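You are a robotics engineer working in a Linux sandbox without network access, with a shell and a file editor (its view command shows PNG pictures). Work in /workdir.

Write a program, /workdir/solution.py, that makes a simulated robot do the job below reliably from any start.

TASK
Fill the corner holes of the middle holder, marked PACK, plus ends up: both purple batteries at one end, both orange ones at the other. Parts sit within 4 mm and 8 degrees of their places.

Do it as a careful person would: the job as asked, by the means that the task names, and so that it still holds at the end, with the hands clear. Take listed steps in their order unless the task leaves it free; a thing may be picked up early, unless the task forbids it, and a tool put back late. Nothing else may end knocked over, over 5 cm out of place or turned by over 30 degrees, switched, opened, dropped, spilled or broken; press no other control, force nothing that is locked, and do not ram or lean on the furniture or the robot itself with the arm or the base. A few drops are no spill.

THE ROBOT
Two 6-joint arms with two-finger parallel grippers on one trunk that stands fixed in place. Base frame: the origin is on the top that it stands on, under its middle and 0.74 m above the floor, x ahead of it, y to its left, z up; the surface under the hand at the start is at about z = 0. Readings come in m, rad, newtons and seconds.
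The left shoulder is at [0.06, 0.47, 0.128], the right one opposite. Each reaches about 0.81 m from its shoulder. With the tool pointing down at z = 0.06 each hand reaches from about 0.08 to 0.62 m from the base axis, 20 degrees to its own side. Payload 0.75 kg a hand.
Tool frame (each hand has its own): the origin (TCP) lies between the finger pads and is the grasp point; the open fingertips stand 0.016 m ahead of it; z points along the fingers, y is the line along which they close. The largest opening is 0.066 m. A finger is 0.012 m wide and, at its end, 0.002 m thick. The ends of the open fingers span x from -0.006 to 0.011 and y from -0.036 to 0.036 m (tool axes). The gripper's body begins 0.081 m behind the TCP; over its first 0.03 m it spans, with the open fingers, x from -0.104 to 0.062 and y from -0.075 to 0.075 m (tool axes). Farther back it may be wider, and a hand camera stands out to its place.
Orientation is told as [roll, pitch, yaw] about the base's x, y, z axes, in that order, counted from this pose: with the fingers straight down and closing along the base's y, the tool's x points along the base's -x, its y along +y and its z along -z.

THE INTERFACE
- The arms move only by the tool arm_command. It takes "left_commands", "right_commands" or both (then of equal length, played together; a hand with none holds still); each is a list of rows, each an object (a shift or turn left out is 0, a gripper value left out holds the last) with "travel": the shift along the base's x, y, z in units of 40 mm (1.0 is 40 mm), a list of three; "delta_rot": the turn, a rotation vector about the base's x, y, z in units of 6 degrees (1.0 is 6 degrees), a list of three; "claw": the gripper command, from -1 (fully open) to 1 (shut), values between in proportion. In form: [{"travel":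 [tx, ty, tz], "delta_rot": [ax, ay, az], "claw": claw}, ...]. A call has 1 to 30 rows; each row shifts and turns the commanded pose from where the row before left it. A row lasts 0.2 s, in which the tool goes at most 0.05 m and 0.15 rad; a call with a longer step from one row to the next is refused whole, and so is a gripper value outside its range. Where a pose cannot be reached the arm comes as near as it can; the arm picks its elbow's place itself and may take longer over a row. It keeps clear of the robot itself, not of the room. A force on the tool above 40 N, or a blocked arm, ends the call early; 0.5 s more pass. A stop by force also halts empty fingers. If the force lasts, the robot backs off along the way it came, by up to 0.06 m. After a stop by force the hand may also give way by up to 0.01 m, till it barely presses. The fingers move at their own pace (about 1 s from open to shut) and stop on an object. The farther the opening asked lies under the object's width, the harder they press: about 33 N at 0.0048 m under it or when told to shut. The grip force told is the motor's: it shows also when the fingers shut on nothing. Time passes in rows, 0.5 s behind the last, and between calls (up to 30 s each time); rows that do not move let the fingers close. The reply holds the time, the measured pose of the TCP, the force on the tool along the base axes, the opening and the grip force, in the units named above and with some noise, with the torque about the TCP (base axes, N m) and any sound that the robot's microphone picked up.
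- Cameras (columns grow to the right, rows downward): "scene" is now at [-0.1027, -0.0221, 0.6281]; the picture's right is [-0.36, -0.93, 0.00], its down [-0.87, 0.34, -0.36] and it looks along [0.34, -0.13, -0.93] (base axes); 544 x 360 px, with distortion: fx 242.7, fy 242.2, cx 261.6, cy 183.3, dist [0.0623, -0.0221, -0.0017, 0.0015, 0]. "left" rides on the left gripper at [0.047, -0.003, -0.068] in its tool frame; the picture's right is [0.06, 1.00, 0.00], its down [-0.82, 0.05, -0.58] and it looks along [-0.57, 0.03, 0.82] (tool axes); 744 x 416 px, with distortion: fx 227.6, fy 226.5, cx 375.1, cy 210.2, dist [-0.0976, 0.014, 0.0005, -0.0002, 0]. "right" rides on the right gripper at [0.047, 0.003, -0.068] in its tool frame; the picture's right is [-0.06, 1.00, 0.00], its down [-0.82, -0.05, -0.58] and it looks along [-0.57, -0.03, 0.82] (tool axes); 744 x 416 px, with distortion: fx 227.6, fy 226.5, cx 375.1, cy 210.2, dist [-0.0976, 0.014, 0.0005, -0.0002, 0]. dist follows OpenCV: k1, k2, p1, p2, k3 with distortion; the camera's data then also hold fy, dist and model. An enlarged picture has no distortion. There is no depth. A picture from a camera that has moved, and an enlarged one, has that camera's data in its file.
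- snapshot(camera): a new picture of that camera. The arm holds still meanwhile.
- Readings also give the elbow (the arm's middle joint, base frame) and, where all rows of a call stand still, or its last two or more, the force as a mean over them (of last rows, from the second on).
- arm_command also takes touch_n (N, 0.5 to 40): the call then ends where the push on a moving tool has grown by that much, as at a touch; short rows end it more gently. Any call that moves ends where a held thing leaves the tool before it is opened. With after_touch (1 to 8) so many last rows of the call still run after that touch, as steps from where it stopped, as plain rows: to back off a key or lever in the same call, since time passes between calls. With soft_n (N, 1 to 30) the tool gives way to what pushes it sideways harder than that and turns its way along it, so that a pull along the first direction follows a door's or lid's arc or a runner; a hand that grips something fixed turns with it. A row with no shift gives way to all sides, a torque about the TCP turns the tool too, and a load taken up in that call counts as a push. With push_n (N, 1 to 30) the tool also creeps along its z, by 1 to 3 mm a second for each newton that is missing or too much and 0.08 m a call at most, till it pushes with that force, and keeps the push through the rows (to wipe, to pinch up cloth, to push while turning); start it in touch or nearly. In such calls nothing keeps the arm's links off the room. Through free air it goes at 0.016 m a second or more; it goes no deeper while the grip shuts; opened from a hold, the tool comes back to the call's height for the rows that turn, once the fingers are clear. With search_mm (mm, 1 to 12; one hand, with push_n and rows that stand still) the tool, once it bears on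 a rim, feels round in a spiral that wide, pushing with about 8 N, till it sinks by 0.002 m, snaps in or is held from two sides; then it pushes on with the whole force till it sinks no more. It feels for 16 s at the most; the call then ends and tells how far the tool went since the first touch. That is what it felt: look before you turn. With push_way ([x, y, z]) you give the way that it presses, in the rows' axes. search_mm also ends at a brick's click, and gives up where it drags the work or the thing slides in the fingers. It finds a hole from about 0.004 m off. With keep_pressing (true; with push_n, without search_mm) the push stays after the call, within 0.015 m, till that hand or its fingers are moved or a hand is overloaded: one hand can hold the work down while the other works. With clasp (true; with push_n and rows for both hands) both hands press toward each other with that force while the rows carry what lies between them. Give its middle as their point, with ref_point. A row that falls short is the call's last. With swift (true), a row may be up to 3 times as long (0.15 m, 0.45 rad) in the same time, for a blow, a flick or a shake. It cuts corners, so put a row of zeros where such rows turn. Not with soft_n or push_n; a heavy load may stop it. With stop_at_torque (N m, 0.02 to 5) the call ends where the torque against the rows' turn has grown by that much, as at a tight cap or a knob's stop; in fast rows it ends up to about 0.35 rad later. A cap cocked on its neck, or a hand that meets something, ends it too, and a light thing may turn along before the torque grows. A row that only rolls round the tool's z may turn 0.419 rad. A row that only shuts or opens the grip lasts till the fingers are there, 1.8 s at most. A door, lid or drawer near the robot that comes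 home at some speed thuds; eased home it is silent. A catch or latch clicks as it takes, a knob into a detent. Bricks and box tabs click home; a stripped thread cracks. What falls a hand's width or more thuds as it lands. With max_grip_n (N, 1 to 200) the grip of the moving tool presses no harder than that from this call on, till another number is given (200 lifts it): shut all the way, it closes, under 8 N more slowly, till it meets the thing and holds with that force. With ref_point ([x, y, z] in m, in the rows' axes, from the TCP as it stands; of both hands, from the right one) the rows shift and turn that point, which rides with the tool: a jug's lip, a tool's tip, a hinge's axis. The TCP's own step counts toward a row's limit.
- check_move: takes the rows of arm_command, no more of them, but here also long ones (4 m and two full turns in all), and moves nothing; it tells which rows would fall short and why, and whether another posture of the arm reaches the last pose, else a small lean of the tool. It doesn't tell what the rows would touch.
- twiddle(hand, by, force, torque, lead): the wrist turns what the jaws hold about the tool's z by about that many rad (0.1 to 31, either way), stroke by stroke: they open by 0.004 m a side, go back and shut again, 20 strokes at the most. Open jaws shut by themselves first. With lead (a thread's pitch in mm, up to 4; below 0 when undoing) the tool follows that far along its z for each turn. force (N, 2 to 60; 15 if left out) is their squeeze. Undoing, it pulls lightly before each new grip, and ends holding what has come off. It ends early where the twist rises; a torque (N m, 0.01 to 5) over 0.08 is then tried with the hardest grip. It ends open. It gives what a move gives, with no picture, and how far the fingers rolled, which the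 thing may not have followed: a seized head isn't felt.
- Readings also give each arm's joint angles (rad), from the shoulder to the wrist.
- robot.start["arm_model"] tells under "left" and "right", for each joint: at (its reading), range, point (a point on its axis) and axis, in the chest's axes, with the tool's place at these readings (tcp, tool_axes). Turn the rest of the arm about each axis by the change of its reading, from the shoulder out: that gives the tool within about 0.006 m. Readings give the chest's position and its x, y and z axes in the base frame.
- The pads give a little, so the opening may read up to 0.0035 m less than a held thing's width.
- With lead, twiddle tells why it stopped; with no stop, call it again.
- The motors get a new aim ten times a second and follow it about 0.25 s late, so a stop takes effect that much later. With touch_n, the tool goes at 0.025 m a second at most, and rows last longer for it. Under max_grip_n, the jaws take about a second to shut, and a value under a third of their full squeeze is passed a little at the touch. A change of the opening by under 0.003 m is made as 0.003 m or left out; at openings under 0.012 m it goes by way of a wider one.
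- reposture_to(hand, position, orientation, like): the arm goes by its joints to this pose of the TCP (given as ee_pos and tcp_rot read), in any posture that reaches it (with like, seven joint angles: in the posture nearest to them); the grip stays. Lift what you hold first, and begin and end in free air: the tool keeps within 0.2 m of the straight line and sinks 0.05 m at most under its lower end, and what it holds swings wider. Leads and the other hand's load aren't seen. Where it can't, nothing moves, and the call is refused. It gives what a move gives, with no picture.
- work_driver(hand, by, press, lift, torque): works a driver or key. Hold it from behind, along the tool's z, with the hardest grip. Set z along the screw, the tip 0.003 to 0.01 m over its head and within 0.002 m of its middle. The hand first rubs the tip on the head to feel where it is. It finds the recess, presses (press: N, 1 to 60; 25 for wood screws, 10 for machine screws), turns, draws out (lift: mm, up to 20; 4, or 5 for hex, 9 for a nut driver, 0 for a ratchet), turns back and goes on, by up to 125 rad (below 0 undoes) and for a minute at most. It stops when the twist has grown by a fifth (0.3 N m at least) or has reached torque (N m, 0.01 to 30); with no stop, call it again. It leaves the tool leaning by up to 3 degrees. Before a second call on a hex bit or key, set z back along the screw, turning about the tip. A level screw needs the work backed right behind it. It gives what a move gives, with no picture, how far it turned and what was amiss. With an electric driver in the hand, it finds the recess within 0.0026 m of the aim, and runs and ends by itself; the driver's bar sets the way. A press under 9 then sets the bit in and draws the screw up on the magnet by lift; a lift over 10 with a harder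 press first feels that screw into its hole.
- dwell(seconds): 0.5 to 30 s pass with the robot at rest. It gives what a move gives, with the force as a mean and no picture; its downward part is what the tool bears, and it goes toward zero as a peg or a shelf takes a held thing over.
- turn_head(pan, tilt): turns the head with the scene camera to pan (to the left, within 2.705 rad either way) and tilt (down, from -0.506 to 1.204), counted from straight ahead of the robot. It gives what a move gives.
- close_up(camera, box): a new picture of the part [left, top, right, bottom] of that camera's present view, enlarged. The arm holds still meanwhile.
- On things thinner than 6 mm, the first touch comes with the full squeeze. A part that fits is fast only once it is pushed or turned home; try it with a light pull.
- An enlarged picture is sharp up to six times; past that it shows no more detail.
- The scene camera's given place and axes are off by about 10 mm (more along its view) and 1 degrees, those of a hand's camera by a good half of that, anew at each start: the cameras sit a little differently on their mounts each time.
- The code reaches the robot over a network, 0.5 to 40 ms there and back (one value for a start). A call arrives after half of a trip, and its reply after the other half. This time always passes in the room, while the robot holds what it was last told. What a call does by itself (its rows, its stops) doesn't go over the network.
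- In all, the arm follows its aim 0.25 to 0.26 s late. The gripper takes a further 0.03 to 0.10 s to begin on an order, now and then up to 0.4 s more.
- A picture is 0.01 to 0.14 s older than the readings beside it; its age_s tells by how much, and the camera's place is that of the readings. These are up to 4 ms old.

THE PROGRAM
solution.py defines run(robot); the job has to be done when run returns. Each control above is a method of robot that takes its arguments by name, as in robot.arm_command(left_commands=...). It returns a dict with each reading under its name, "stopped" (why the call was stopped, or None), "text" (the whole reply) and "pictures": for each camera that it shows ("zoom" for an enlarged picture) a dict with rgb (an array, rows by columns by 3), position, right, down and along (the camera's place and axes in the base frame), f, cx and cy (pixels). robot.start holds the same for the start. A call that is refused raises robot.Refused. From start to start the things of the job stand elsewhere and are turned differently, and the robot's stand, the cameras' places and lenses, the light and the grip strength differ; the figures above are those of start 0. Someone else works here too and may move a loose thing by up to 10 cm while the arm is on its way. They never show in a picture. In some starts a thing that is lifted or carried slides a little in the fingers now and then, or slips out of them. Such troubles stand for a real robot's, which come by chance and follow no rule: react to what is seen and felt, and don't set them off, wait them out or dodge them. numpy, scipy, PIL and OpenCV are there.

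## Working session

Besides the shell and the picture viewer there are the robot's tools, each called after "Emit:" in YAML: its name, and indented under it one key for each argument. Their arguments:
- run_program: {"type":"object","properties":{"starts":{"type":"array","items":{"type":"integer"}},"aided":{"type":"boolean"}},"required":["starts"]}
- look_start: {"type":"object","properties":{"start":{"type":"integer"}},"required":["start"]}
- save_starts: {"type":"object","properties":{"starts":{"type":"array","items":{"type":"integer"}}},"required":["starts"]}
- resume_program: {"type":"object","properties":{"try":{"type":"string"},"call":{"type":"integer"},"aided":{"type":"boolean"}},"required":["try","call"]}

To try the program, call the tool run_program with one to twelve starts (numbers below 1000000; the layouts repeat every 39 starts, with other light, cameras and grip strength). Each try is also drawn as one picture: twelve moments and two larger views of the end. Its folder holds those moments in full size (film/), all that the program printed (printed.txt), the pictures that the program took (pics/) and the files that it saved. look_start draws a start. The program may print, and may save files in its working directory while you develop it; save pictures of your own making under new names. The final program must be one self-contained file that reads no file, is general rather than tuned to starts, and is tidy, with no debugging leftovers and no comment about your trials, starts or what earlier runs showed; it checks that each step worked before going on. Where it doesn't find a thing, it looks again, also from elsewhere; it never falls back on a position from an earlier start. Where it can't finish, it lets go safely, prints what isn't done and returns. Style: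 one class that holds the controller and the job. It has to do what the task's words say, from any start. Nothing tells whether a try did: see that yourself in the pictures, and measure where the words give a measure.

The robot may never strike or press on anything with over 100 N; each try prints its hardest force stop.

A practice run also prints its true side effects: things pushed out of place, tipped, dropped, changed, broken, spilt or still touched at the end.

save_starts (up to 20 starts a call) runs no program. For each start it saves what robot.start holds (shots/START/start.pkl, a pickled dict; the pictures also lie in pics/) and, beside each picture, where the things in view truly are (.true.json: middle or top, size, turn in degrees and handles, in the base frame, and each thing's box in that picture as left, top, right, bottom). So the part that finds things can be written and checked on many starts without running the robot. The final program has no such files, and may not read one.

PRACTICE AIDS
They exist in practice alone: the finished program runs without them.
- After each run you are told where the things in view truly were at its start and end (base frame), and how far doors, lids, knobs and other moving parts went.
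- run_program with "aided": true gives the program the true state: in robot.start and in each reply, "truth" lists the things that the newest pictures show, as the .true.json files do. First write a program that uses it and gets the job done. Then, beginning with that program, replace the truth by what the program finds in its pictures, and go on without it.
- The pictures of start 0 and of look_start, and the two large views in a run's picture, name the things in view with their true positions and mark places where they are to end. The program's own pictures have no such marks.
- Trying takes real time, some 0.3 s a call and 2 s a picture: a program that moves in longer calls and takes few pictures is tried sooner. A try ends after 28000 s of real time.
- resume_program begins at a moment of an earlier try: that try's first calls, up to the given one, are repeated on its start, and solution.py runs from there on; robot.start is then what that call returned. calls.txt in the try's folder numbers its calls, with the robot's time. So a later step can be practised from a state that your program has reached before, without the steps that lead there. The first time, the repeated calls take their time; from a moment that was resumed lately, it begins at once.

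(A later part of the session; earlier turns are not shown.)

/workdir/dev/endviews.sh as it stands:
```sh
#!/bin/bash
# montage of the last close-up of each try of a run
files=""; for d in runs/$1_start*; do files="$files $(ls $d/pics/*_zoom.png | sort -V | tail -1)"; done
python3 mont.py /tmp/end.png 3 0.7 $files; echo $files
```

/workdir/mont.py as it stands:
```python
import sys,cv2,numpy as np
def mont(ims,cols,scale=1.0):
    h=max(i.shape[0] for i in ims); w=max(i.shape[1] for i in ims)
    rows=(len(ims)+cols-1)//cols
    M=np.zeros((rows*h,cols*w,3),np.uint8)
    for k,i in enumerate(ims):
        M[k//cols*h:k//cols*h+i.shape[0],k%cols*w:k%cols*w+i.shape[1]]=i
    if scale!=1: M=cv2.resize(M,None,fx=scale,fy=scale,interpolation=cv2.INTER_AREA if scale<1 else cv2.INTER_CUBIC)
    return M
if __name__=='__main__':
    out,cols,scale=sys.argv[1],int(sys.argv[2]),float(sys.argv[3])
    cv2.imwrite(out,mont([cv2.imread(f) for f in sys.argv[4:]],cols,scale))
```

View /tmp/end.png

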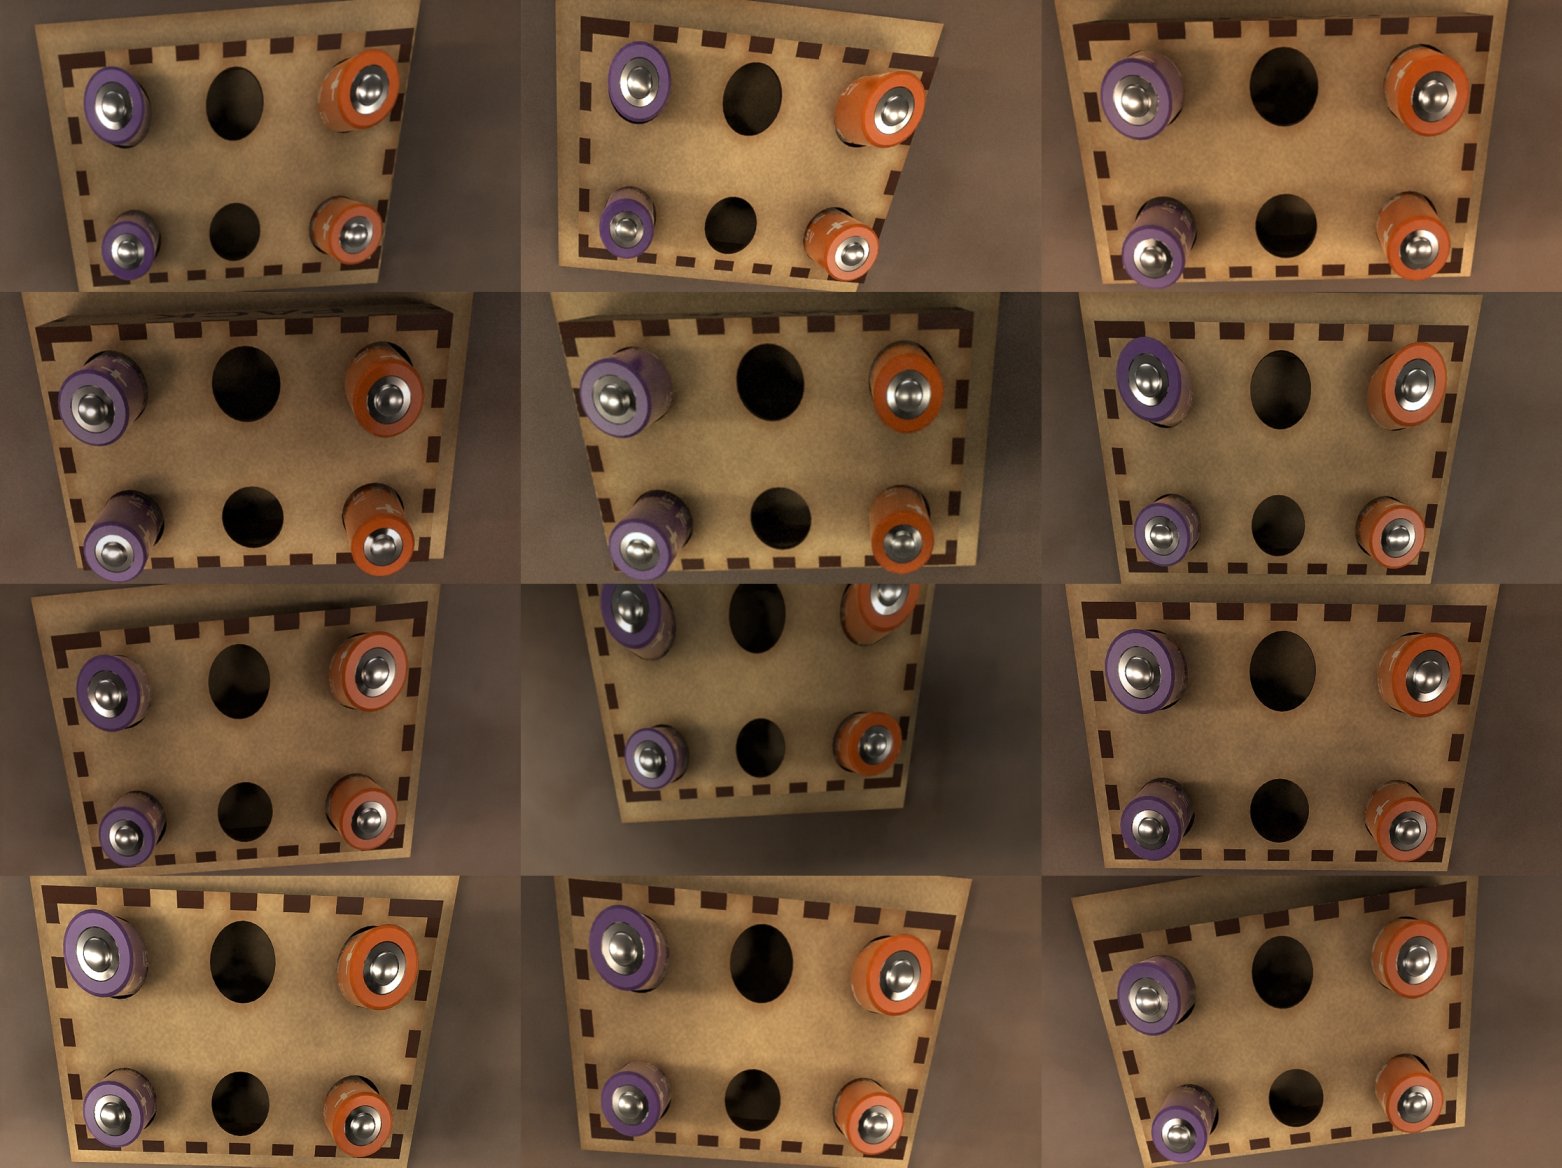

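Emit:
run_program:
  starts: [31640,31680,31720,31760,31800,31840,31880,31920,31960,32000,32040,32080]

```text
start 31640: the program ran to its end; ended at 214 s after 224 calls; force stops 0; side effects: none; picture: runs/045_start31640/film.png
truly, at the start (base frame, m): purple battery middle [0.111, -0.018, 0.056], turned -70.0 degrees; purple battery middle [0.042, -0.108, 0.025], turned 95.0 degrees; orange battery middle [0.046, 0.185, 0.025], turned -136.0 degrees; orange battery middle [0.042, 0.324, 0.025], turned -1.0 degrees; pack holder middle [0.11, 0.0, 0.015], turned -90.0 degrees; small stock bin middle [0.5, 0.42, 0.035], turned -88.0 degrees; small stock bin middle [0.5, 0.28, 0.035], turned -93.0 degrees; lithium rack middle [0.11, 0.26, 0.015], turned -90.0 degrees; alkaline rack middle [0.11, -0.26, 0.015], turned -90.0 degrees
truly, at the end (base frame, m): purple battery middle [0.124, -0.029, 0.028], turned -69.0 degrees; purple battery middle [0.094, -0.027, 0.028], turned 98.0 degrees; orange battery middle [0.095, 0.032, 0.028], turned -136.0 degrees; orange battery middle [0.126, 0.031, 0.028], turned 55.0 degrees; small stock bin middle [0.5, 0.42, 0.035], turned -88.0 degrees; small stock bin middle [0.5, 0.28, 0.035], turned -93.0 degrees; alkaline rack middle [0.11, -0.26, 0.015], turned -90.0 degrees; lithium rack middle [0.11, 0.26, 0.015], turned -90.0 degrees
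Done: all four corner holes of PACK hold their batteries, plus ends up.

start 31680: the program ran to its end; ended at 209 s after 239 calls; force stops 0; side effects: none; picture: runs/045_start31680/film.png
truly, at the start (base frame, m): purple battery middle [0.111, -0.068, 0.056], turned -70.0 degrees; purple battery middle [0.245, -0.188, 0.025], turned 167.0 degrees; orange battery middle [0.003, 0.164, 0.025], turned -20.0 degrees; orange battery middle [0.238, 0.024, 0.025], turned 159.0 degrees; small stock bin middle [0.5, 0.23, 0.035], turned -93.0 degrees; lithium rack middle [0.11, 0.21, 0.015], turned -90.0 degrees; pack holder middle [0.11, -0.05, 0.015], turned -90.0 degrees; alkaline rack middle [0.11, -0.31, 0.015], turned -90.0 degrees; small stock bin middle [0.5, 0.37, 0.035], turned -88.0 degrees
truly, at the end (base frame, m): purple battery middle [0.119, -0.079, 0.028], turned -66.0 degrees; purple battery middle [0.089, -0.078, 0.028], turned 174.0 degrees; orange battery middle [0.091, -0.018, 0.028], turned -16.0 degrees; orange battery middle [0.121, -0.019, 0.028], turned 161.0 degrees; small stock bin middle [0.5, 0.37, 0.035], turned -88.0 degrees; alkaline rack middle [0.11, -0.31, 0.015], turned -90.0 degrees; small stock bin middle [0.5, 0.23, 0.035], turned -93.0 degrees; lithium rack middle [0.11, 0.21, 0.015], turned -90.0 degrees
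Done: all four corner holes of PACK hold their batteries, plus ends up.

start 31720: the program ran to its end; ended at 212 s after 226 calls; force stops 0; side effects: none; picture: runs/045_start31720/film.png
truly, at the start (base frame, m): purple battery middle [0.111, -0.068, 0.056], turned -70.0 degrees; purple battery middle [0.048, -0.22, 0.025], turned -98.0 degrees; orange battery middle [0.3, 0.162, 0.025], turned -43.0 degrees; orange battery middle [0.039, -0.085, 0.025], turned -63.0 degrees; pack holder middle [0.11, -0.05, 0.015], turned -90.0 degrees; lithium rack middle [0.11, 0.21, 0.015], turned -90.0 degrees; small stock bin middle [0.5, 0.23, 0.035], turned -93.0 degrees; alkaline rack middle [0.11, -0.31, 0.015], turned -90.0 degrees
truly, at the end (base frame, m): purple battery middle [0.129, -0.081, 0.028], turned -61.0 degrees; purple battery middle [0.099, -0.081, 0.028], turned -99.0 degrees; orange battery middle [0.128, -0.022, 0.028], turned -42.0 degrees; orange battery middle [0.098, -0.022, 0.028], turned -26.0 degrees; small stock bin middle [0.5, 0.37, 0.035], turned -88.0 degrees; alkaline rack middle [0.11, -0.31, 0.015], turned -90.0 degrees; small stock bin middle [0.5, 0.23, 0.035], turned -93.0 degrees; lithium rack middle [0.11, 0.21, 0.015], turned -90.0 degrees
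Setback: the right arm was stopped: stopped in row 8 (right hand): the held thing left the tool; the commanded pose is now the measured one
Done: all four corner holes of PACK hold their batteries, plus ends up.

start 31760: the program ran to its end; ended at 201 s after 227 calls; force stops 0; side effects: none; picture: runs/045_start31760/film.png
truly, at the start (base frame, m): purple battery middle [0.111, -0.068, 0.056], turned -70.0 degrees; purple battery middle [0.219, -0.055, 0.025], turned 54.0 degrees; orange battery middle [0.243, 0.164, 0.025], turned 23.0 degrees; orange battery middle [0.021, 0.199, 0.025], turned -85.0 degrees; small stock bin middle [0.5, 0.37, 0.035], turned -88.0 degrees; small stock bin middle [0.5, 0.23, 0.035], turned -93.0 degrees; pack holder middle [0.11, -0.05, 0.015], turned -90.0 degrees; lithium rack middle [0.11, 0.21, 0.015], turned -90.0 degrees; alkaline rack middle [0.11, -0.31, 0.015], turned -90.0 degrees
truly, at the end (base frame, m): purple battery middle [0.123, -0.083, 0.028], turned -65.0 degrees; purple battery middle [0.093, -0.085, 0.028], turned 50.0 degrees; orange battery middle [0.118, -0.023, 0.028], turned 30.0 degrees; orange battery middle [0.088, -0.025, 0.028], turned -79.0 degrees; small stock bin middle [0.5, 0.37, 0.035], turned -88.0 degrees; alkaline rack middle [0.11, -0.31, 0.015], turned -90.0 degrees; small stock bin middle [0.5, 0.23, 0.035], turned -93.0 degrees; lithium rack middle [0.11, 0.21, 0.015], turned -90.0 degrees
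Done: all four corner holes of PACK hold their batteries, plus ends up.

start 31800: the program ran to its end; ended at 202 s after 227 calls; force stops 0; side effects: none; picture: runs/045_start31800/film.png
truly, at the start (base frame, m): purple battery middle [0.111, 0.032, 0.056], turned -70.0 degrees; purple battery middle [0.188, -0.225, 0.025], turned -176.0 degrees; orange battery middle [0.211, 0.325, 0.025], turned -142.0 degrees; orange battery middle [0.182, 0.068, 0.025], turned -110.0 degrees; small stock bin middle [0.5, 0.33, 0.035], turned -93.0 degrees; small stock bin middle [0.5, 0.47, 0.035], turned -88.0 degrees; pack holder middle [0.11, 0.05, 0.015], turned -90.0 degrees; alkaline rack middle [0.11, -0.21, 0.015], turned -90.0 degrees; lithium rack middle [0.11, 0.31, 0.015], turned -90.0 degrees
truly, at the end (base frame, m): purple battery middle [0.118, 0.021, 0.028], turned -68.0 degrees; purple battery middle [0.088, 0.022, 0.028], turned -173.0 degrees; orange battery middle [0.119, 0.081, 0.028], turned -142.0 degrees; orange battery middle [0.089, 0.081, 0.028], turned -110.0 degrees; small stock bin middle [0.5, 0.47, 0.035], turned -88.0 degrees; small stock bin middle [0.5, 0.33, 0.035], turned -93.0 degrees; lithium rack middle [0.11, 0.31, 0.015], turned -90.0 degrees; alkaline rack middle [0.11, -0.21, 0.015], turned -90.0 degrees
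Done: all four corner holes of PACK hold their batteries, plus ends up.

start 31840: the program ran to its end; ended at 204 s after 229 calls; force stops 0; side effects: none; picture: runs/045_start31840/film.png
truly, at the start (base frame, m): purple battery middle [0.111, -0.018, 0.056], turned -70.0 degrees; purple battery middle [0.03, -0.231, 0.025], turned -93.0 degrees; orange battery middle [0.213, 0.216, 0.025], turned -130.0 degrees; orange battery middle [0.033, 0.218, 0.025], turned 6.0 degrees; pack holder middle [0.11, 0.0, 0.015], turned -90.0 degrees; lithium rack middle [0.11, 0.26, 0.015], turned -90.0 degrees; alkaline rack middle [0.11, -0.26, 0.015], turned -90.0 degrees; small stock bin middle [0.5, 0.28, 0.035], turned -93.0 degrees; small stock bin middle [0.5, 0.42, 0.035], turned -88.0 degrees
truly, at the end (base frame, m): purple battery middle [0.115, -0.029, 0.028], turned -67.0 degrees; purple battery middle [0.085, -0.028, 0.028], turned -92.0 degrees; orange battery middle [0.115, 0.031, 0.028], turned -133.0 degrees; orange battery middle [0.085, 0.032, 0.028], turned 5.0 degrees; small stock bin middle [0.5, 0.42, 0.035], turned -88.0 degrees; small stock bin middle [0.5, 0.28, 0.035], turned -93.0 degrees; lithium rack middle [0.11, 0.26, 0.015], turned -90.0 degrees; alkaline rack middle [0.11, -0.26, 0.015], turned -90.0 degrees
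Done: all four corner holes of PACK hold their batteries, plus ends up.

start 31880: the program ran to its end; ended at 207 s after 225 calls; force stops 0; side effects: none; picture: runs/045_start31880/film.png
truly, at the start (base frame, m): purple battery middle [0.111, -0.068, 0.056], turned -70.0 degrees; purple battery middle [0.042, -0.257, 0.025], turned 81.0 degrees; orange battery middle [0.283, 0.269, 0.025], turned 122.0 degrees; orange battery middle [0.109, 0.071, 0.025], turned -161.0 degrees; small stock bin middle [0.5, 0.23, 0.035], turned -93.0 degrees; lithium rack middle [0.11, 0.21, 0.015], turned -90.0 degrees; pack holder middle [0.11, -0.05, 0.015], turned -90.0 degrees; alkaline rack middle [0.11, -0.31, 0.015], turned -90.0 degrees; small stock bin middle [0.5, 0.37, 0.035], turned -88.0 degrees
truly, at the end (base frame, m): purple battery middle [0.123, -0.079, 0.028], turned -70.0 degrees; purple battery middle [0.093, -0.077, 0.028], turned 78.0 degrees; orange battery middle [0.126, -0.019, 0.028], turned 124.0 degrees; orange battery middle [0.096, -0.017, 0.028], turned -158.0 degrees; small stock bin middle [0.5, 0.37, 0.035], turned -88.0 degrees; alkaline rack middle [0.11, -0.31, 0.015], turned -90.0 degrees; small stock bin middle [0.5, 0.23, 0.035], turned -93.0 degrees; lithium rack middle [0.11, 0.21, 0.015], turned -90.0 degrees
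Done: all four corner holes of PACK hold their batteries, plus ends up.

start 31920: the program ran to its end; ended at 223 s after 245 calls; force stops 0; side effects: none; picture: runs/045_start31920/film.png
truly, at the start (base frame, m): purple battery middle [0.111, -0.068, 0.056], turned -70.0 degrees; purple battery middle [0.143, -0.201, 0.025], turned 111.0 degrees; orange battery middle [-0.001, 0.308, 0.025], turned -27.0 degrees; orange battery middle [0.183, 0.131, 0.025], turned -12.0 degrees; pack holder middle [0.11, -0.05, 0.015], turned -90.0 degrees; lithium rack middle [0.11, 0.21, 0.015], turned -90.0 degrees; small stock bin middle [0.5, 0.23, 0.035], turned -93.0 degrees; small stock bin middle [0.5, 0.37, 0.035], turned -88.0 degrees; alkaline rack middle [0.11, -0.31, 0.015], turned -90.0 degrees
truly, at the end (base frame, m): purple battery middle [0.131, -0.078, 0.028], turned -69.0 degrees; purple battery middle [0.1, -0.078, 0.028], turned 49.0 degrees; orange battery middle [0.1, -0.018, 0.028], turned -42.0 degrees; orange battery middle [0.13, -0.017, 0.028], turned -12.0 degrees; small stock bin middle [0.5, 0.37, 0.035], turned -88.0 degrees; alkaline rack middle [0.11, -0.31, 0.015], turned -90.0 degrees; small stock bin middle [0.5, 0.23, 0.035], turned -93.0 degrees; lithium rack middle [0.11, 0.21, 0.015], turned -90.0 degrees
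Done: all four corner holes of PACK hold their batteries, plus ends up.

start 31960: the program ran to its end; ended at 250 s after 275 calls; force stops 0; side effects: none; picture: runs/045_start31960/film.png
truly, at the start (base frame, m): purple battery middle [0.111, -0.068, 0.056], turned -70.0 degrees; purple battery middle [0.219, -0.028, 0.025], turned -171.0 degrees; orange battery middle [0.027, 0.277, 0.025], turned -33.0 degrees; orange battery middle [0.066, 0.342, 0.025], turned 23.0 degrees; small stock bin middle [0.5, 0.37, 0.035], turned -88.0 degrees; alkaline rack middle [0.11, -0.31, 0.015], turned -90.0 degrees; small stock bin middle [0.5, 0.23, 0.035], turned -93.0 degrees; lithium rack middle [0.11, 0.21, 0.015], turned -90.0 degrees
truly, at the end (base frame, m): purple battery middle [0.119, -0.08, 0.028], turned -66.0 degrees; purple battery middle [0.089, -0.079, 0.028], turned -172.0 degrees; orange battery middle [0.088, -0.02, 0.028], turned -33.0 degrees; orange battery middle [0.119, -0.019, 0.028], turned 169.0 degrees; small stock bin middle [0.5, 0.37, 0.035], turned -88.0 degrees; alkaline rack middle [0.11, -0.31, 0.015], turned -90.0 degrees; small stock bin middle [0.5, 0.23, 0.035], turned -93.0 degrees; lithium rack middle [0.11, 0.21, 0.015], turned -90.0 degrees
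Done: all four corner holes of PACK hold their batteries, plus ends up.

start 32000: the program ran to its end; ended at 204 s after 221 calls; force stops 0; side effects: none; picture: runs/045_start32000/film.png
truly, at the start (base frame, m): purple battery middle [0.111, -0.068, 0.056], turned -70.0 degrees; purple battery middle [0.222, -0.15, 0.025], turned 20.0 degrees; orange battery middle [0.037, 0.26, 0.025], turned 140.0 degrees; orange battery middle [0.13, 0.098, 0.025], turned -95.0 degrees; pack holder middle [0.11, -0.05, 0.015], turned -90.0 degrees; lithium rack middle [0.11, 0.21, 0.015], turned -90.0 degrees; small stock bin middle [0.5, 0.23, 0.035], turned -93.0 degrees; small stock bin middle [0.5, 0.37, 0.035], turned -88.0 degrees; alkaline rack middle [0.11, -0.31, 0.015], turned -90.0 degrees
truly, at the end (base frame, m): purple battery middle [0.122, -0.079, 0.028], turned -63.0 degrees; purple battery middle [0.092, -0.079, 0.028], turned 24.0 degrees; orange battery middle [0.122, -0.019, 0.028], turned 138.0 degrees; orange battery middle [0.092, -0.019, 0.028], turned -97.0 degrees; small stock bin middle [0.5, 0.37, 0.035], turned -88.0 degrees; alkaline rack middle [0.11, -0.31, 0.015], turned -90.0 degrees; small stock bin middle [0.5, 0.23, 0.035], turned -93.0 degrees; lithium rack middle [0.11, 0.21, 0.015], turned -90.0 degrees
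Done: all four corner holes of PACK hold their batteries, plus ends up.

start 32040: the program ran to its end; ended at 219 s after 229 calls; force stops 0; side effects: none; picture: runs/045_start32040/film.png
truly, at the start (base frame, m): purple battery middle [0.111, -0.068, 0.056], turned -70.0 degrees; purple battery middle [0.073, -0.2, 0.025], turned 45.0 degrees; orange battery middle [0.13, 0.113, 0.025], turned 79.0 degrees; orange battery middle [0.103, -0.134, 0.025], turned -73.0 degrees; small stock bin middle [0.5, 0.37, 0.035], turned -88.0 degrees; small stock bin middle [0.5, 0.23, 0.035], turned -93.0 degrees; alkaline rack middle [0.11, -0.31, 0.015], turned -90.0 degrees
truly, at the end (base frame, m): purple battery middle [0.125, -0.082, 0.028], turned -59.0 degrees; purple battery middle [0.095, -0.084, 0.028], turned 63.0 degrees; orange battery middle [0.12, -0.022, 0.028], turned 139.0 degrees; orange battery middle [0.09, -0.024, 0.028], turned -133.0 degrees; small stock bin middle [0.5, 0.37, 0.035], turned -88.0 degrees; alkaline rack middle [0.11, -0.31, 0.015], turned -90.0 degrees; small stock bin middle [0.5, 0.23, 0.035], turned -93.0 degrees; lithium rack middle [0.11, 0.21, 0.015], turned -90.0 degrees
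Done: all four corner holes of PACK hold their batteries, plus ends up.

start 32080: the program ran to its end; ended at 212 s after 237 calls; force stops 0; side effects: none; picture: runs/045_start32080/film.png
truly, at the start (base frame, m): purple battery middle [0.111, 0.032, 0.056], turned -70.0 degrees; purple battery middle [0.227, 0.035, 0.025], turned 88.0 degrees; orange battery middle [0.136, 0.152, 0.025], turned -105.0 degrees; orange battery middle [0.205, 0.435, 0.025], turned 30.0 degrees; pack holder middle [0.11, 0.05, 0.015], turned -90.0 degrees; small stock bin middle [0.5, 0.47, 0.035], turned -88.0 degrees; small stock bin middle [0.5, 0.33, 0.035], turned -93.0 degrees; alkaline rack middle [0.11, -0.21, 0.015], turned -90.0 degrees; lithium rack middle [0.11, 0.31, 0.015], turned -90.0 degrees
truly, at the end (base frame, m): purple battery middle [0.116, 0.022, 0.028], turned -68.0 degrees; purple battery middle [0.085, 0.022, 0.028], turned 86.0 degrees; orange battery middle [0.084, 0.081, 0.028], turned -100.0 degrees; orange battery middle [0.114, 0.082, 0.028], turned 28.0 degrees; small stock bin middle [0.5, 0.47, 0.035], turned -88.0 degrees; small stock bin middle [0.5, 0.33, 0.035], turned -93.0 degrees; lithium rack middle [0.11, 0.31, 0.015], turned -90.0 degrees; alkaline rack middle [0.11, -0.21, 0.015], turned -90.0 degrees
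Done: all four corner holes of PACK hold their batteries, plus ends up.
```

```bash
cd /workdir; dev/endviews.sh 045 >/dev/null; grep -n -i "left the tool\|stopped" runs/045_start31720/calls.txt | cut -c1-250; head -3 runs/045_start31720/calls.txt | cut -c1-250
```

```text
1 0.1 s check_move
2 4.0 s arm_command
3 4.1 s check_move
```

View /tmp/end.png

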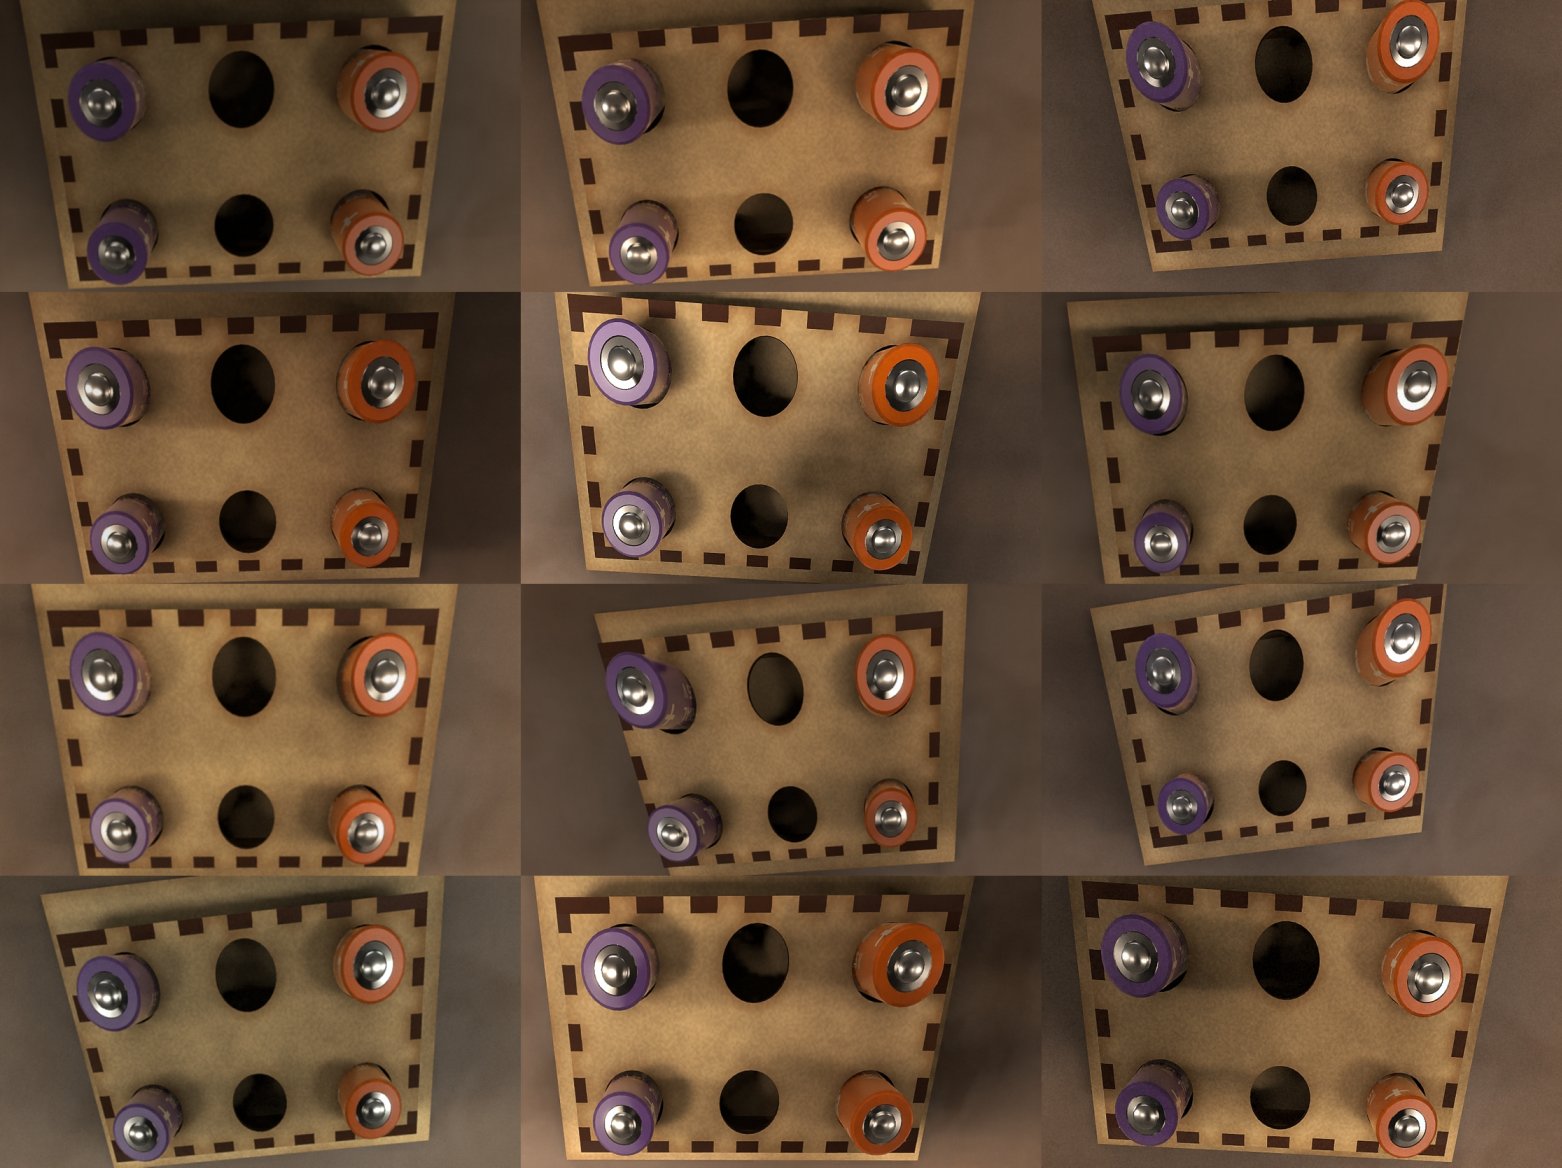

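```bash
cd /workdir && python3 - <<'E'
import glob,json,cv2,numpy as np,re
from mont import mont
fs=sorted(glob.glob('runs/045_start31720/pics/*_zoom.png'),key=lambda f:int(re.findall(r'(\d+)_zoom',f)[0]))
ims=[]
for f in fs:
    j=json.load(open(f[:-4]+'.json'))
    if j['position'][2]>0.5: continue
    im=cv2.resize(cv2.imread(f),(186,104),interpolation=cv2.INTER_AREA); cv2.putText(im,re.findall(r'(\d+)_zoom',f)[0],(2,12),0,.45,(255,255,255),1); ims.append(im)
cv2.imwrite('/tmp/m.png',mont(ims,8)); print(len(ims))
E
```

```text
62
```

View /tmp/m.png

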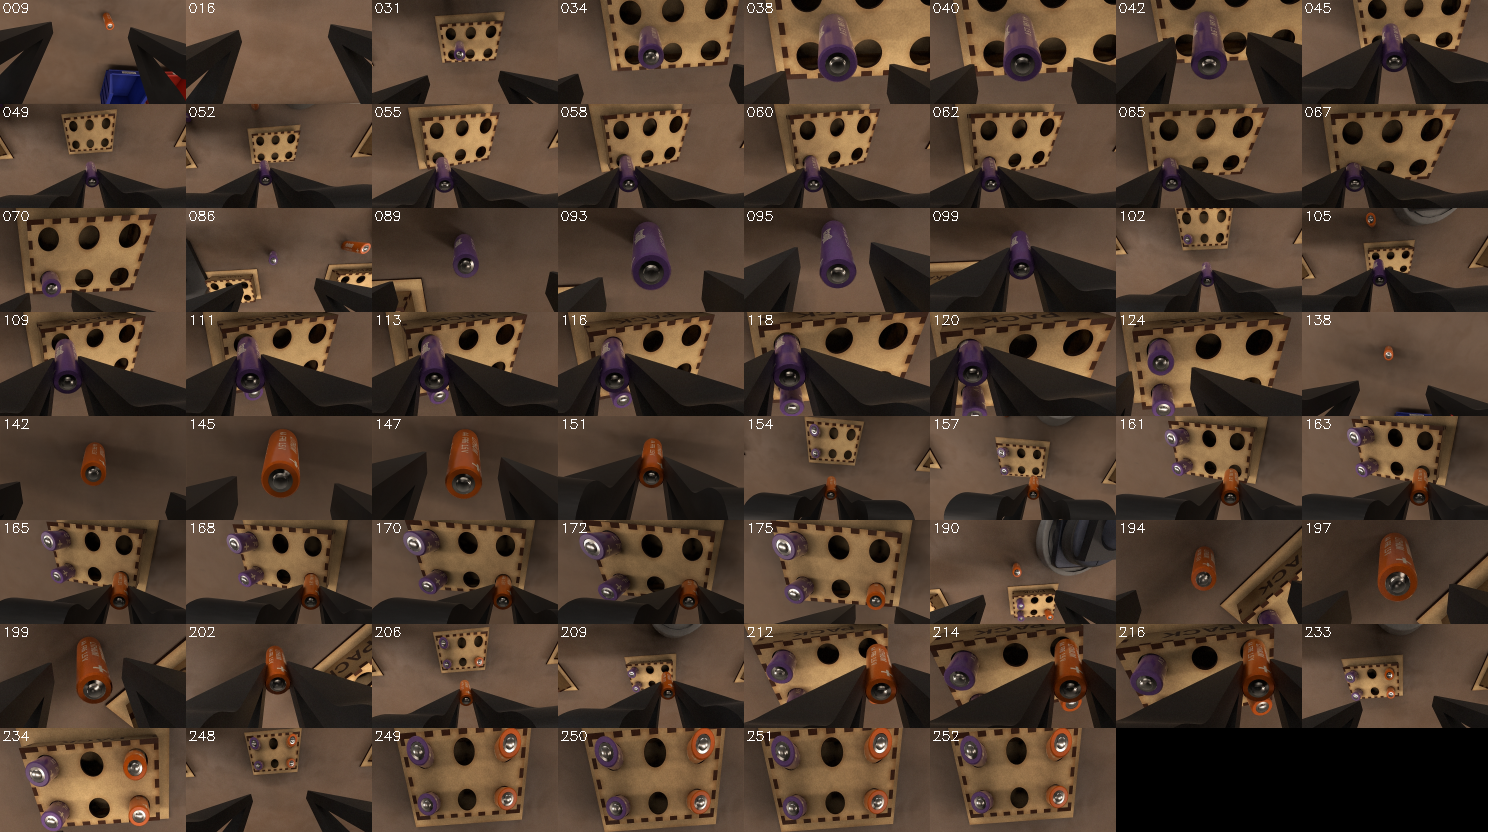

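Emit:
run_program:
  starts: [32120,32160,32200,32240,32280,32320,32360,32400]

```text
start 32120: the program ran to its end; ended at 205 s after 229 calls; force stops 0; side effects: none; picture: runs/046_start32120/film.png
truly, at the start (base frame, m): purple battery middle [0.111, -0.068, 0.056], turned -70.0 degrees; purple battery middle [0.114, -0.198, 0.025], turned -95.0 degrees; orange battery middle [0.034, 0.252, 0.025], turned -3.0 degrees; orange battery middle [0.306, 0.032, 0.025], turned 70.0 degrees; small stock bin middle [0.5, 0.23, 0.035], turned -93.0 degrees; lithium rack middle [0.11, 0.21, 0.015], turned -90.0 degrees; pack holder middle [0.11, -0.05, 0.015], turned -90.0 degrees; small stock bin middle [0.5, 0.37, 0.035], turned -88.0 degrees; alkaline rack middle [0.11, -0.31, 0.015], turned -90.0 degrees
truly, at the end (base frame, m): purple battery middle [0.117, -0.079, 0.028], turned -67.0 degrees; purple battery middle [0.088, -0.08, 0.028], turned -94.0 degrees; orange battery middle [0.086, -0.02, 0.028], turned -8.0 degrees; orange battery middle [0.116, -0.019, 0.028], turned 64.0 degrees; small stock bin middle [0.5, 0.37, 0.035], turned -88.0 degrees; alkaline rack middle [0.11, -0.31, 0.015], turned -90.0 degrees; small stock bin middle [0.5, 0.23, 0.035], turned -93.0 degrees; lithium rack middle [0.11, 0.21, 0.015], turned -90.0 degrees
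Done: all four corner holes of PACK hold their batteries, plus ends up.

start 32160: the program ran to its end; ended at 210 s after 236 calls; force stops 0; side effects: none; picture: runs/046_start32160/film.png
truly, at the start (base frame, m): purple battery middle [0.111, -0.068, 0.056], turned -70.0 degrees; purple battery middle [0.136, -0.132, 0.025], turned 35.0 degrees; orange battery middle [0.055, 0.323, 0.025], turned 135.0 degrees; orange battery middle [-0.003, 0.15, 0.025], turned 98.0 degrees; small stock bin middle [0.5, 0.37, 0.035], turned -88.0 degrees; alkaline rack middle [0.11, -0.31, 0.015], turned -90.0 degrees; small stock bin middle [0.5, 0.23, 0.035], turned -93.0 degrees; lithium rack middle [0.11, 0.21, 0.015], turned -90.0 degrees
truly, at the end (base frame, m): purple battery middle [0.116, -0.077, 0.028], turned -69.0 degrees; purple battery middle [0.086, -0.076, 0.028], turned 80.0 degrees; orange battery middle [0.117, -0.017, 0.028], turned 173.0 degrees; orange battery middle [0.088, -0.017, 0.028], turned 93.0 degrees; small stock bin middle [0.5, 0.37, 0.035], turned -88.0 degrees; alkaline rack middle [0.11, -0.31, 0.015], turned -90.0 degrees; small stock bin middle [0.5, 0.23, 0.035], turned -93.0 degrees; lithium rack middle [0.11, 0.21, 0.015], turned -90.0 degrees
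Done: all four corner holes of PACK hold their batteries, plus ends up.

start 32200: the program ran to its end; ended at 197 s after 217 calls; force stops 0; side effects: none; picture: runs/046_start32200/film.png
truly, at the start (base frame, m): purple battery middle [0.111, 0.032, 0.056], turned -70.0 degrees; purple battery middle [0.031, -0.103, 0.025], turned -167.0 degrees; orange battery middle [0.312, 0.342, 0.025], turned 101.0 degrees; orange battery middle [0.034, 0.228, 0.028], turned 112.0 degrees; small stock bin middle [0.5, 0.47, 0.035], turned -88.0 degrees; small stock bin middle [0.5, 0.33, 0.035], turned -93.0 degrees; alkaline rack middle [0.11, -0.21, 0.015], turned -90.0 degrees
truly, at the end (base frame, m): purple battery middle [0.126, 0.021, 0.028], turned -58.0 degrees; purple battery middle [0.095, 0.02, 0.028], turned -146.0 degrees; orange battery middle [0.122, 0.08, 0.028], turned 105.0 degrees; orange battery middle [0.092, 0.079, 0.028], turned 134.0 degrees; small stock bin middle [0.5, 0.47, 0.035], turned -88.0 degrees; small stock bin middle [0.5, 0.33, 0.035], turned -93.0 degrees; alkaline rack middle [0.11, -0.21, 0.015], turned -90.0 degrees; lithium rack middle [0.007, 0.269, 0.015], turned -103.0 degrees
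Done: all four corner holes of PACK hold their batteries, plus ends up.

start 32240: the program ran to its end; ended at 207 s after 229 calls; force stops 0; side effects: none; picture: runs/046_start32240/film.png
truly, at the start (base frame, m): purple battery middle [0.111, -0.068, 0.056], turned -70.0 degrees; purple battery middle [0.02, -0.335, 0.025], turned -4.0 degrees; orange battery middle [0.257, 0.317, 0.025], turned -73.0 degrees; orange battery middle [0.114, 0.068, 0.025], turned 169.0 degrees; small stock bin middle [0.5, 0.23, 0.035], turned -93.0 degrees; lithium rack middle [0.11, 0.21, 0.015], turned -90.0 degrees; pack holder middle [0.11, -0.05, 0.015], turned -90.0 degrees; alkaline rack middle [0.11, -0.31, 0.015], turned -90.0 degrees; small stock bin middle [0.5, 0.37, 0.035], turned -88.0 degrees
truly, at the end (base frame, m): purple battery middle [0.123, -0.08, 0.028], turned -68.0 degrees; purple battery middle [0.093, -0.081, 0.028], turned -108.0 degrees; orange battery middle [0.122, -0.02, 0.028], turned -75.0 degrees; orange battery middle [0.092, -0.02, 0.028], turned 170.0 degrees; small stock bin middle [0.5, 0.37, 0.035], turned -88.0 degrees; alkaline rack middle [0.11, -0.31, 0.015], turned -90.0 degrees; small stock bin middle [0.5, 0.23, 0.035], turned -93.0 degrees; lithium rack middle [0.11, 0.21, 0.015], turned -90.0 degrees
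Done: all four corner holes of PACK hold their batteries, plus ends up.

start 32280: the program ran to its end; ended at 205 s after 227 calls; force stops 0; side effects: none; picture: runs/046_start32280/film.png
truly, at the start (base frame, m): purple battery middle [0.111, 0.032, 0.056], turned -70.0 degrees; purple battery middle [0.185, -0.226, 0.025], turned -38.0 degrees; orange battery middle [0.105, 0.173, 0.025], turned -79.0 degrees; orange battery middle [0.037, 0.272, 0.025], turned 90.0 degrees; small stock bin middle [0.5, 0.33, 0.035], turned -93.0 degrees; small stock bin middle [0.5, 0.47, 0.035], turned -88.0 degrees; lithium rack middle [0.11, 0.31, 0.015], turned -90.0 degrees; alkaline rack middle [0.11, -0.21, 0.015], turned -90.0 degrees
truly, at the end (base frame, m): purple battery middle [0.124, 0.022, 0.028], turned -65.0 degrees; purple battery middle [0.094, 0.024, 0.028], turned -45.0 degrees; orange battery middle [0.093, 0.083, 0.028], turned -77.0 degrees; orange battery middle [0.124, 0.084, 0.028], turned 105.0 degrees; small stock bin middle [0.5, 0.47, 0.035], turned -88.0 degrees; small stock bin middle [0.5, 0.33, 0.035], turned -93.0 degrees; lithium rack middle [0.11, 0.31, 0.015], turned -90.0 degrees; alkaline rack middle [0.11, -0.21, 0.015], turned -90.0 degrees
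Done: all four corner holes of PACK hold their batteries, plus ends up.

start 32320: the program ran to its end; ended at 201 s after 221 calls; force stops 0; side effects: none; picture: runs/046_start32320/film.png
truly, at the start (base frame, m): purple battery middle [0.111, 0.032, 0.056], turned -70.0 degrees; purple battery middle [0.065, -0.112, 0.025], turned -146.0 degrees; orange battery middle [0.069, 0.201, 0.025], turned 138.0 degrees; orange battery middle [0.152, 0.146, 0.025], turned -64.0 degrees; small stock bin middle [0.5, 0.47, 0.035], turned -88.0 degrees; small stock bin middle [0.5, 0.33, 0.035], turned -93.0 degrees; lithium rack middle [0.11, 0.31, 0.015], turned -90.0 degrees; alkaline rack middle [0.11, -0.21, 0.015], turned -90.0 degrees
truly, at the end (base frame, m): purple battery middle [0.123, 0.021, 0.028], turned -66.0 degrees; purple battery middle [0.093, 0.02, 0.028], turned -146.0 degrees; orange battery middle [0.09, 0.08, 0.028], turned 138.0 degrees; orange battery middle [0.121, 0.082, 0.028], turned -61.0 degrees; small stock bin middle [0.5, 0.47, 0.035], turned -88.0 degrees; small stock bin middle [0.5, 0.33, 0.035], turned -93.0 degrees; lithium rack middle [0.11, 0.31, 0.015], turned -90.0 degrees; alkaline rack middle [0.11, -0.21, 0.015], turned -90.0 degrees
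Done: all four corner holes of PACK hold their batteries, plus ends up.

start 32360: the program ran to its end; ended at 217 s after 241 calls; force stops 0; side effects: none; picture: runs/046_start32360/film.png
truly, at the start (base frame, m): purple battery middle [0.111, 0.032, 0.056], turned -70.0 degrees; purple battery middle [0.192, -0.129, 0.025], turned -46.0 degrees; orange battery middle [0.141, 0.183, 0.025], turned -28.0 degrees; orange battery middle [0.181, 0.126, 0.025], turned 124.0 degrees; pack holder middle [0.11, 0.05, 0.015], turned -90.0 degrees; small stock bin middle [0.5, 0.33, 0.035], turned -93.0 degrees; alkaline rack middle [0.11, -0.21, 0.015], turned -90.0 degrees; lithium rack middle [0.11, 0.31, 0.015], turned -90.0 degrees; small stock bin middle [0.5, 0.47, 0.035], turned -88.0 degrees
truly, at the end (base frame, m): purple battery middle [0.115, 0.018, 0.028], turned -64.0 degrees; purple battery middle [0.085, 0.017, 0.028], turned -44.0 degrees; orange battery middle [0.082, 0.077, 0.028], turned -26.0 degrees; orange battery middle [0.112, 0.079, 0.028], turned 123.0 degrees; small stock bin middle [0.5, 0.47, 0.035], turned -88.0 degrees; small stock bin middle [0.5, 0.33, 0.035], turned -93.0 degrees; lithium rack middle [0.11, 0.31, 0.015], turned -90.0 degrees; alkaline rack middle [0.11, -0.21, 0.015], turned -90.0 degrees
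Done: all four corner holes of PACK hold their batteries, plus ends up.

start 32400: the program ran to its end; ended at 206 s after 227 calls; force stops 0; side effects: none; picture: runs/046_start32400/film.png
truly, at the start (base frame, m): purple battery middle [0.111, -0.068, 0.056], turned -70.0 degrees; purple battery middle [0.086, -0.178, 0.025], turned 34.0 degrees; orange battery middle [0.199, -0.018, 0.025], turned -29.0 degrees; orange battery middle [0.229, 0.161, 0.025], turned -153.0 degrees; small stock bin middle [0.5, 0.23, 0.035], turned -93.0 degrees; pack holder middle [0.11, -0.05, 0.015], turned -90.0 degrees; alkaline rack middle [0.11, -0.31, 0.015], turned -90.0 degrees; lithium rack middle [0.11, 0.21, 0.015], turned -90.0 degrees; small stock bin middle [0.5, 0.37, 0.035], turned -88.0 degrees
truly, at the end (base frame, m): purple battery middle [0.118, -0.078, 0.028], turned -61.0 degrees; purple battery middle [0.088, -0.08, 0.028], turned 43.0 degrees; orange battery middle [0.085, -0.019, 0.028], turned -26.0 degrees; orange battery middle [0.115, -0.018, 0.028], turned -153.0 degrees; small stock bin middle [0.5, 0.37, 0.035], turned -88.0 degrees; alkaline rack middle [0.11, -0.31, 0.015], turned -90.0 degrees; small stock bin middle [0.5, 0.23, 0.035], turned -93.0 degrees; lithium rack middle [0.11, 0.21, 0.015], turned -90.0 degrees
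Done: all four corner holes of PACK hold their batteries, plus ends up.
```

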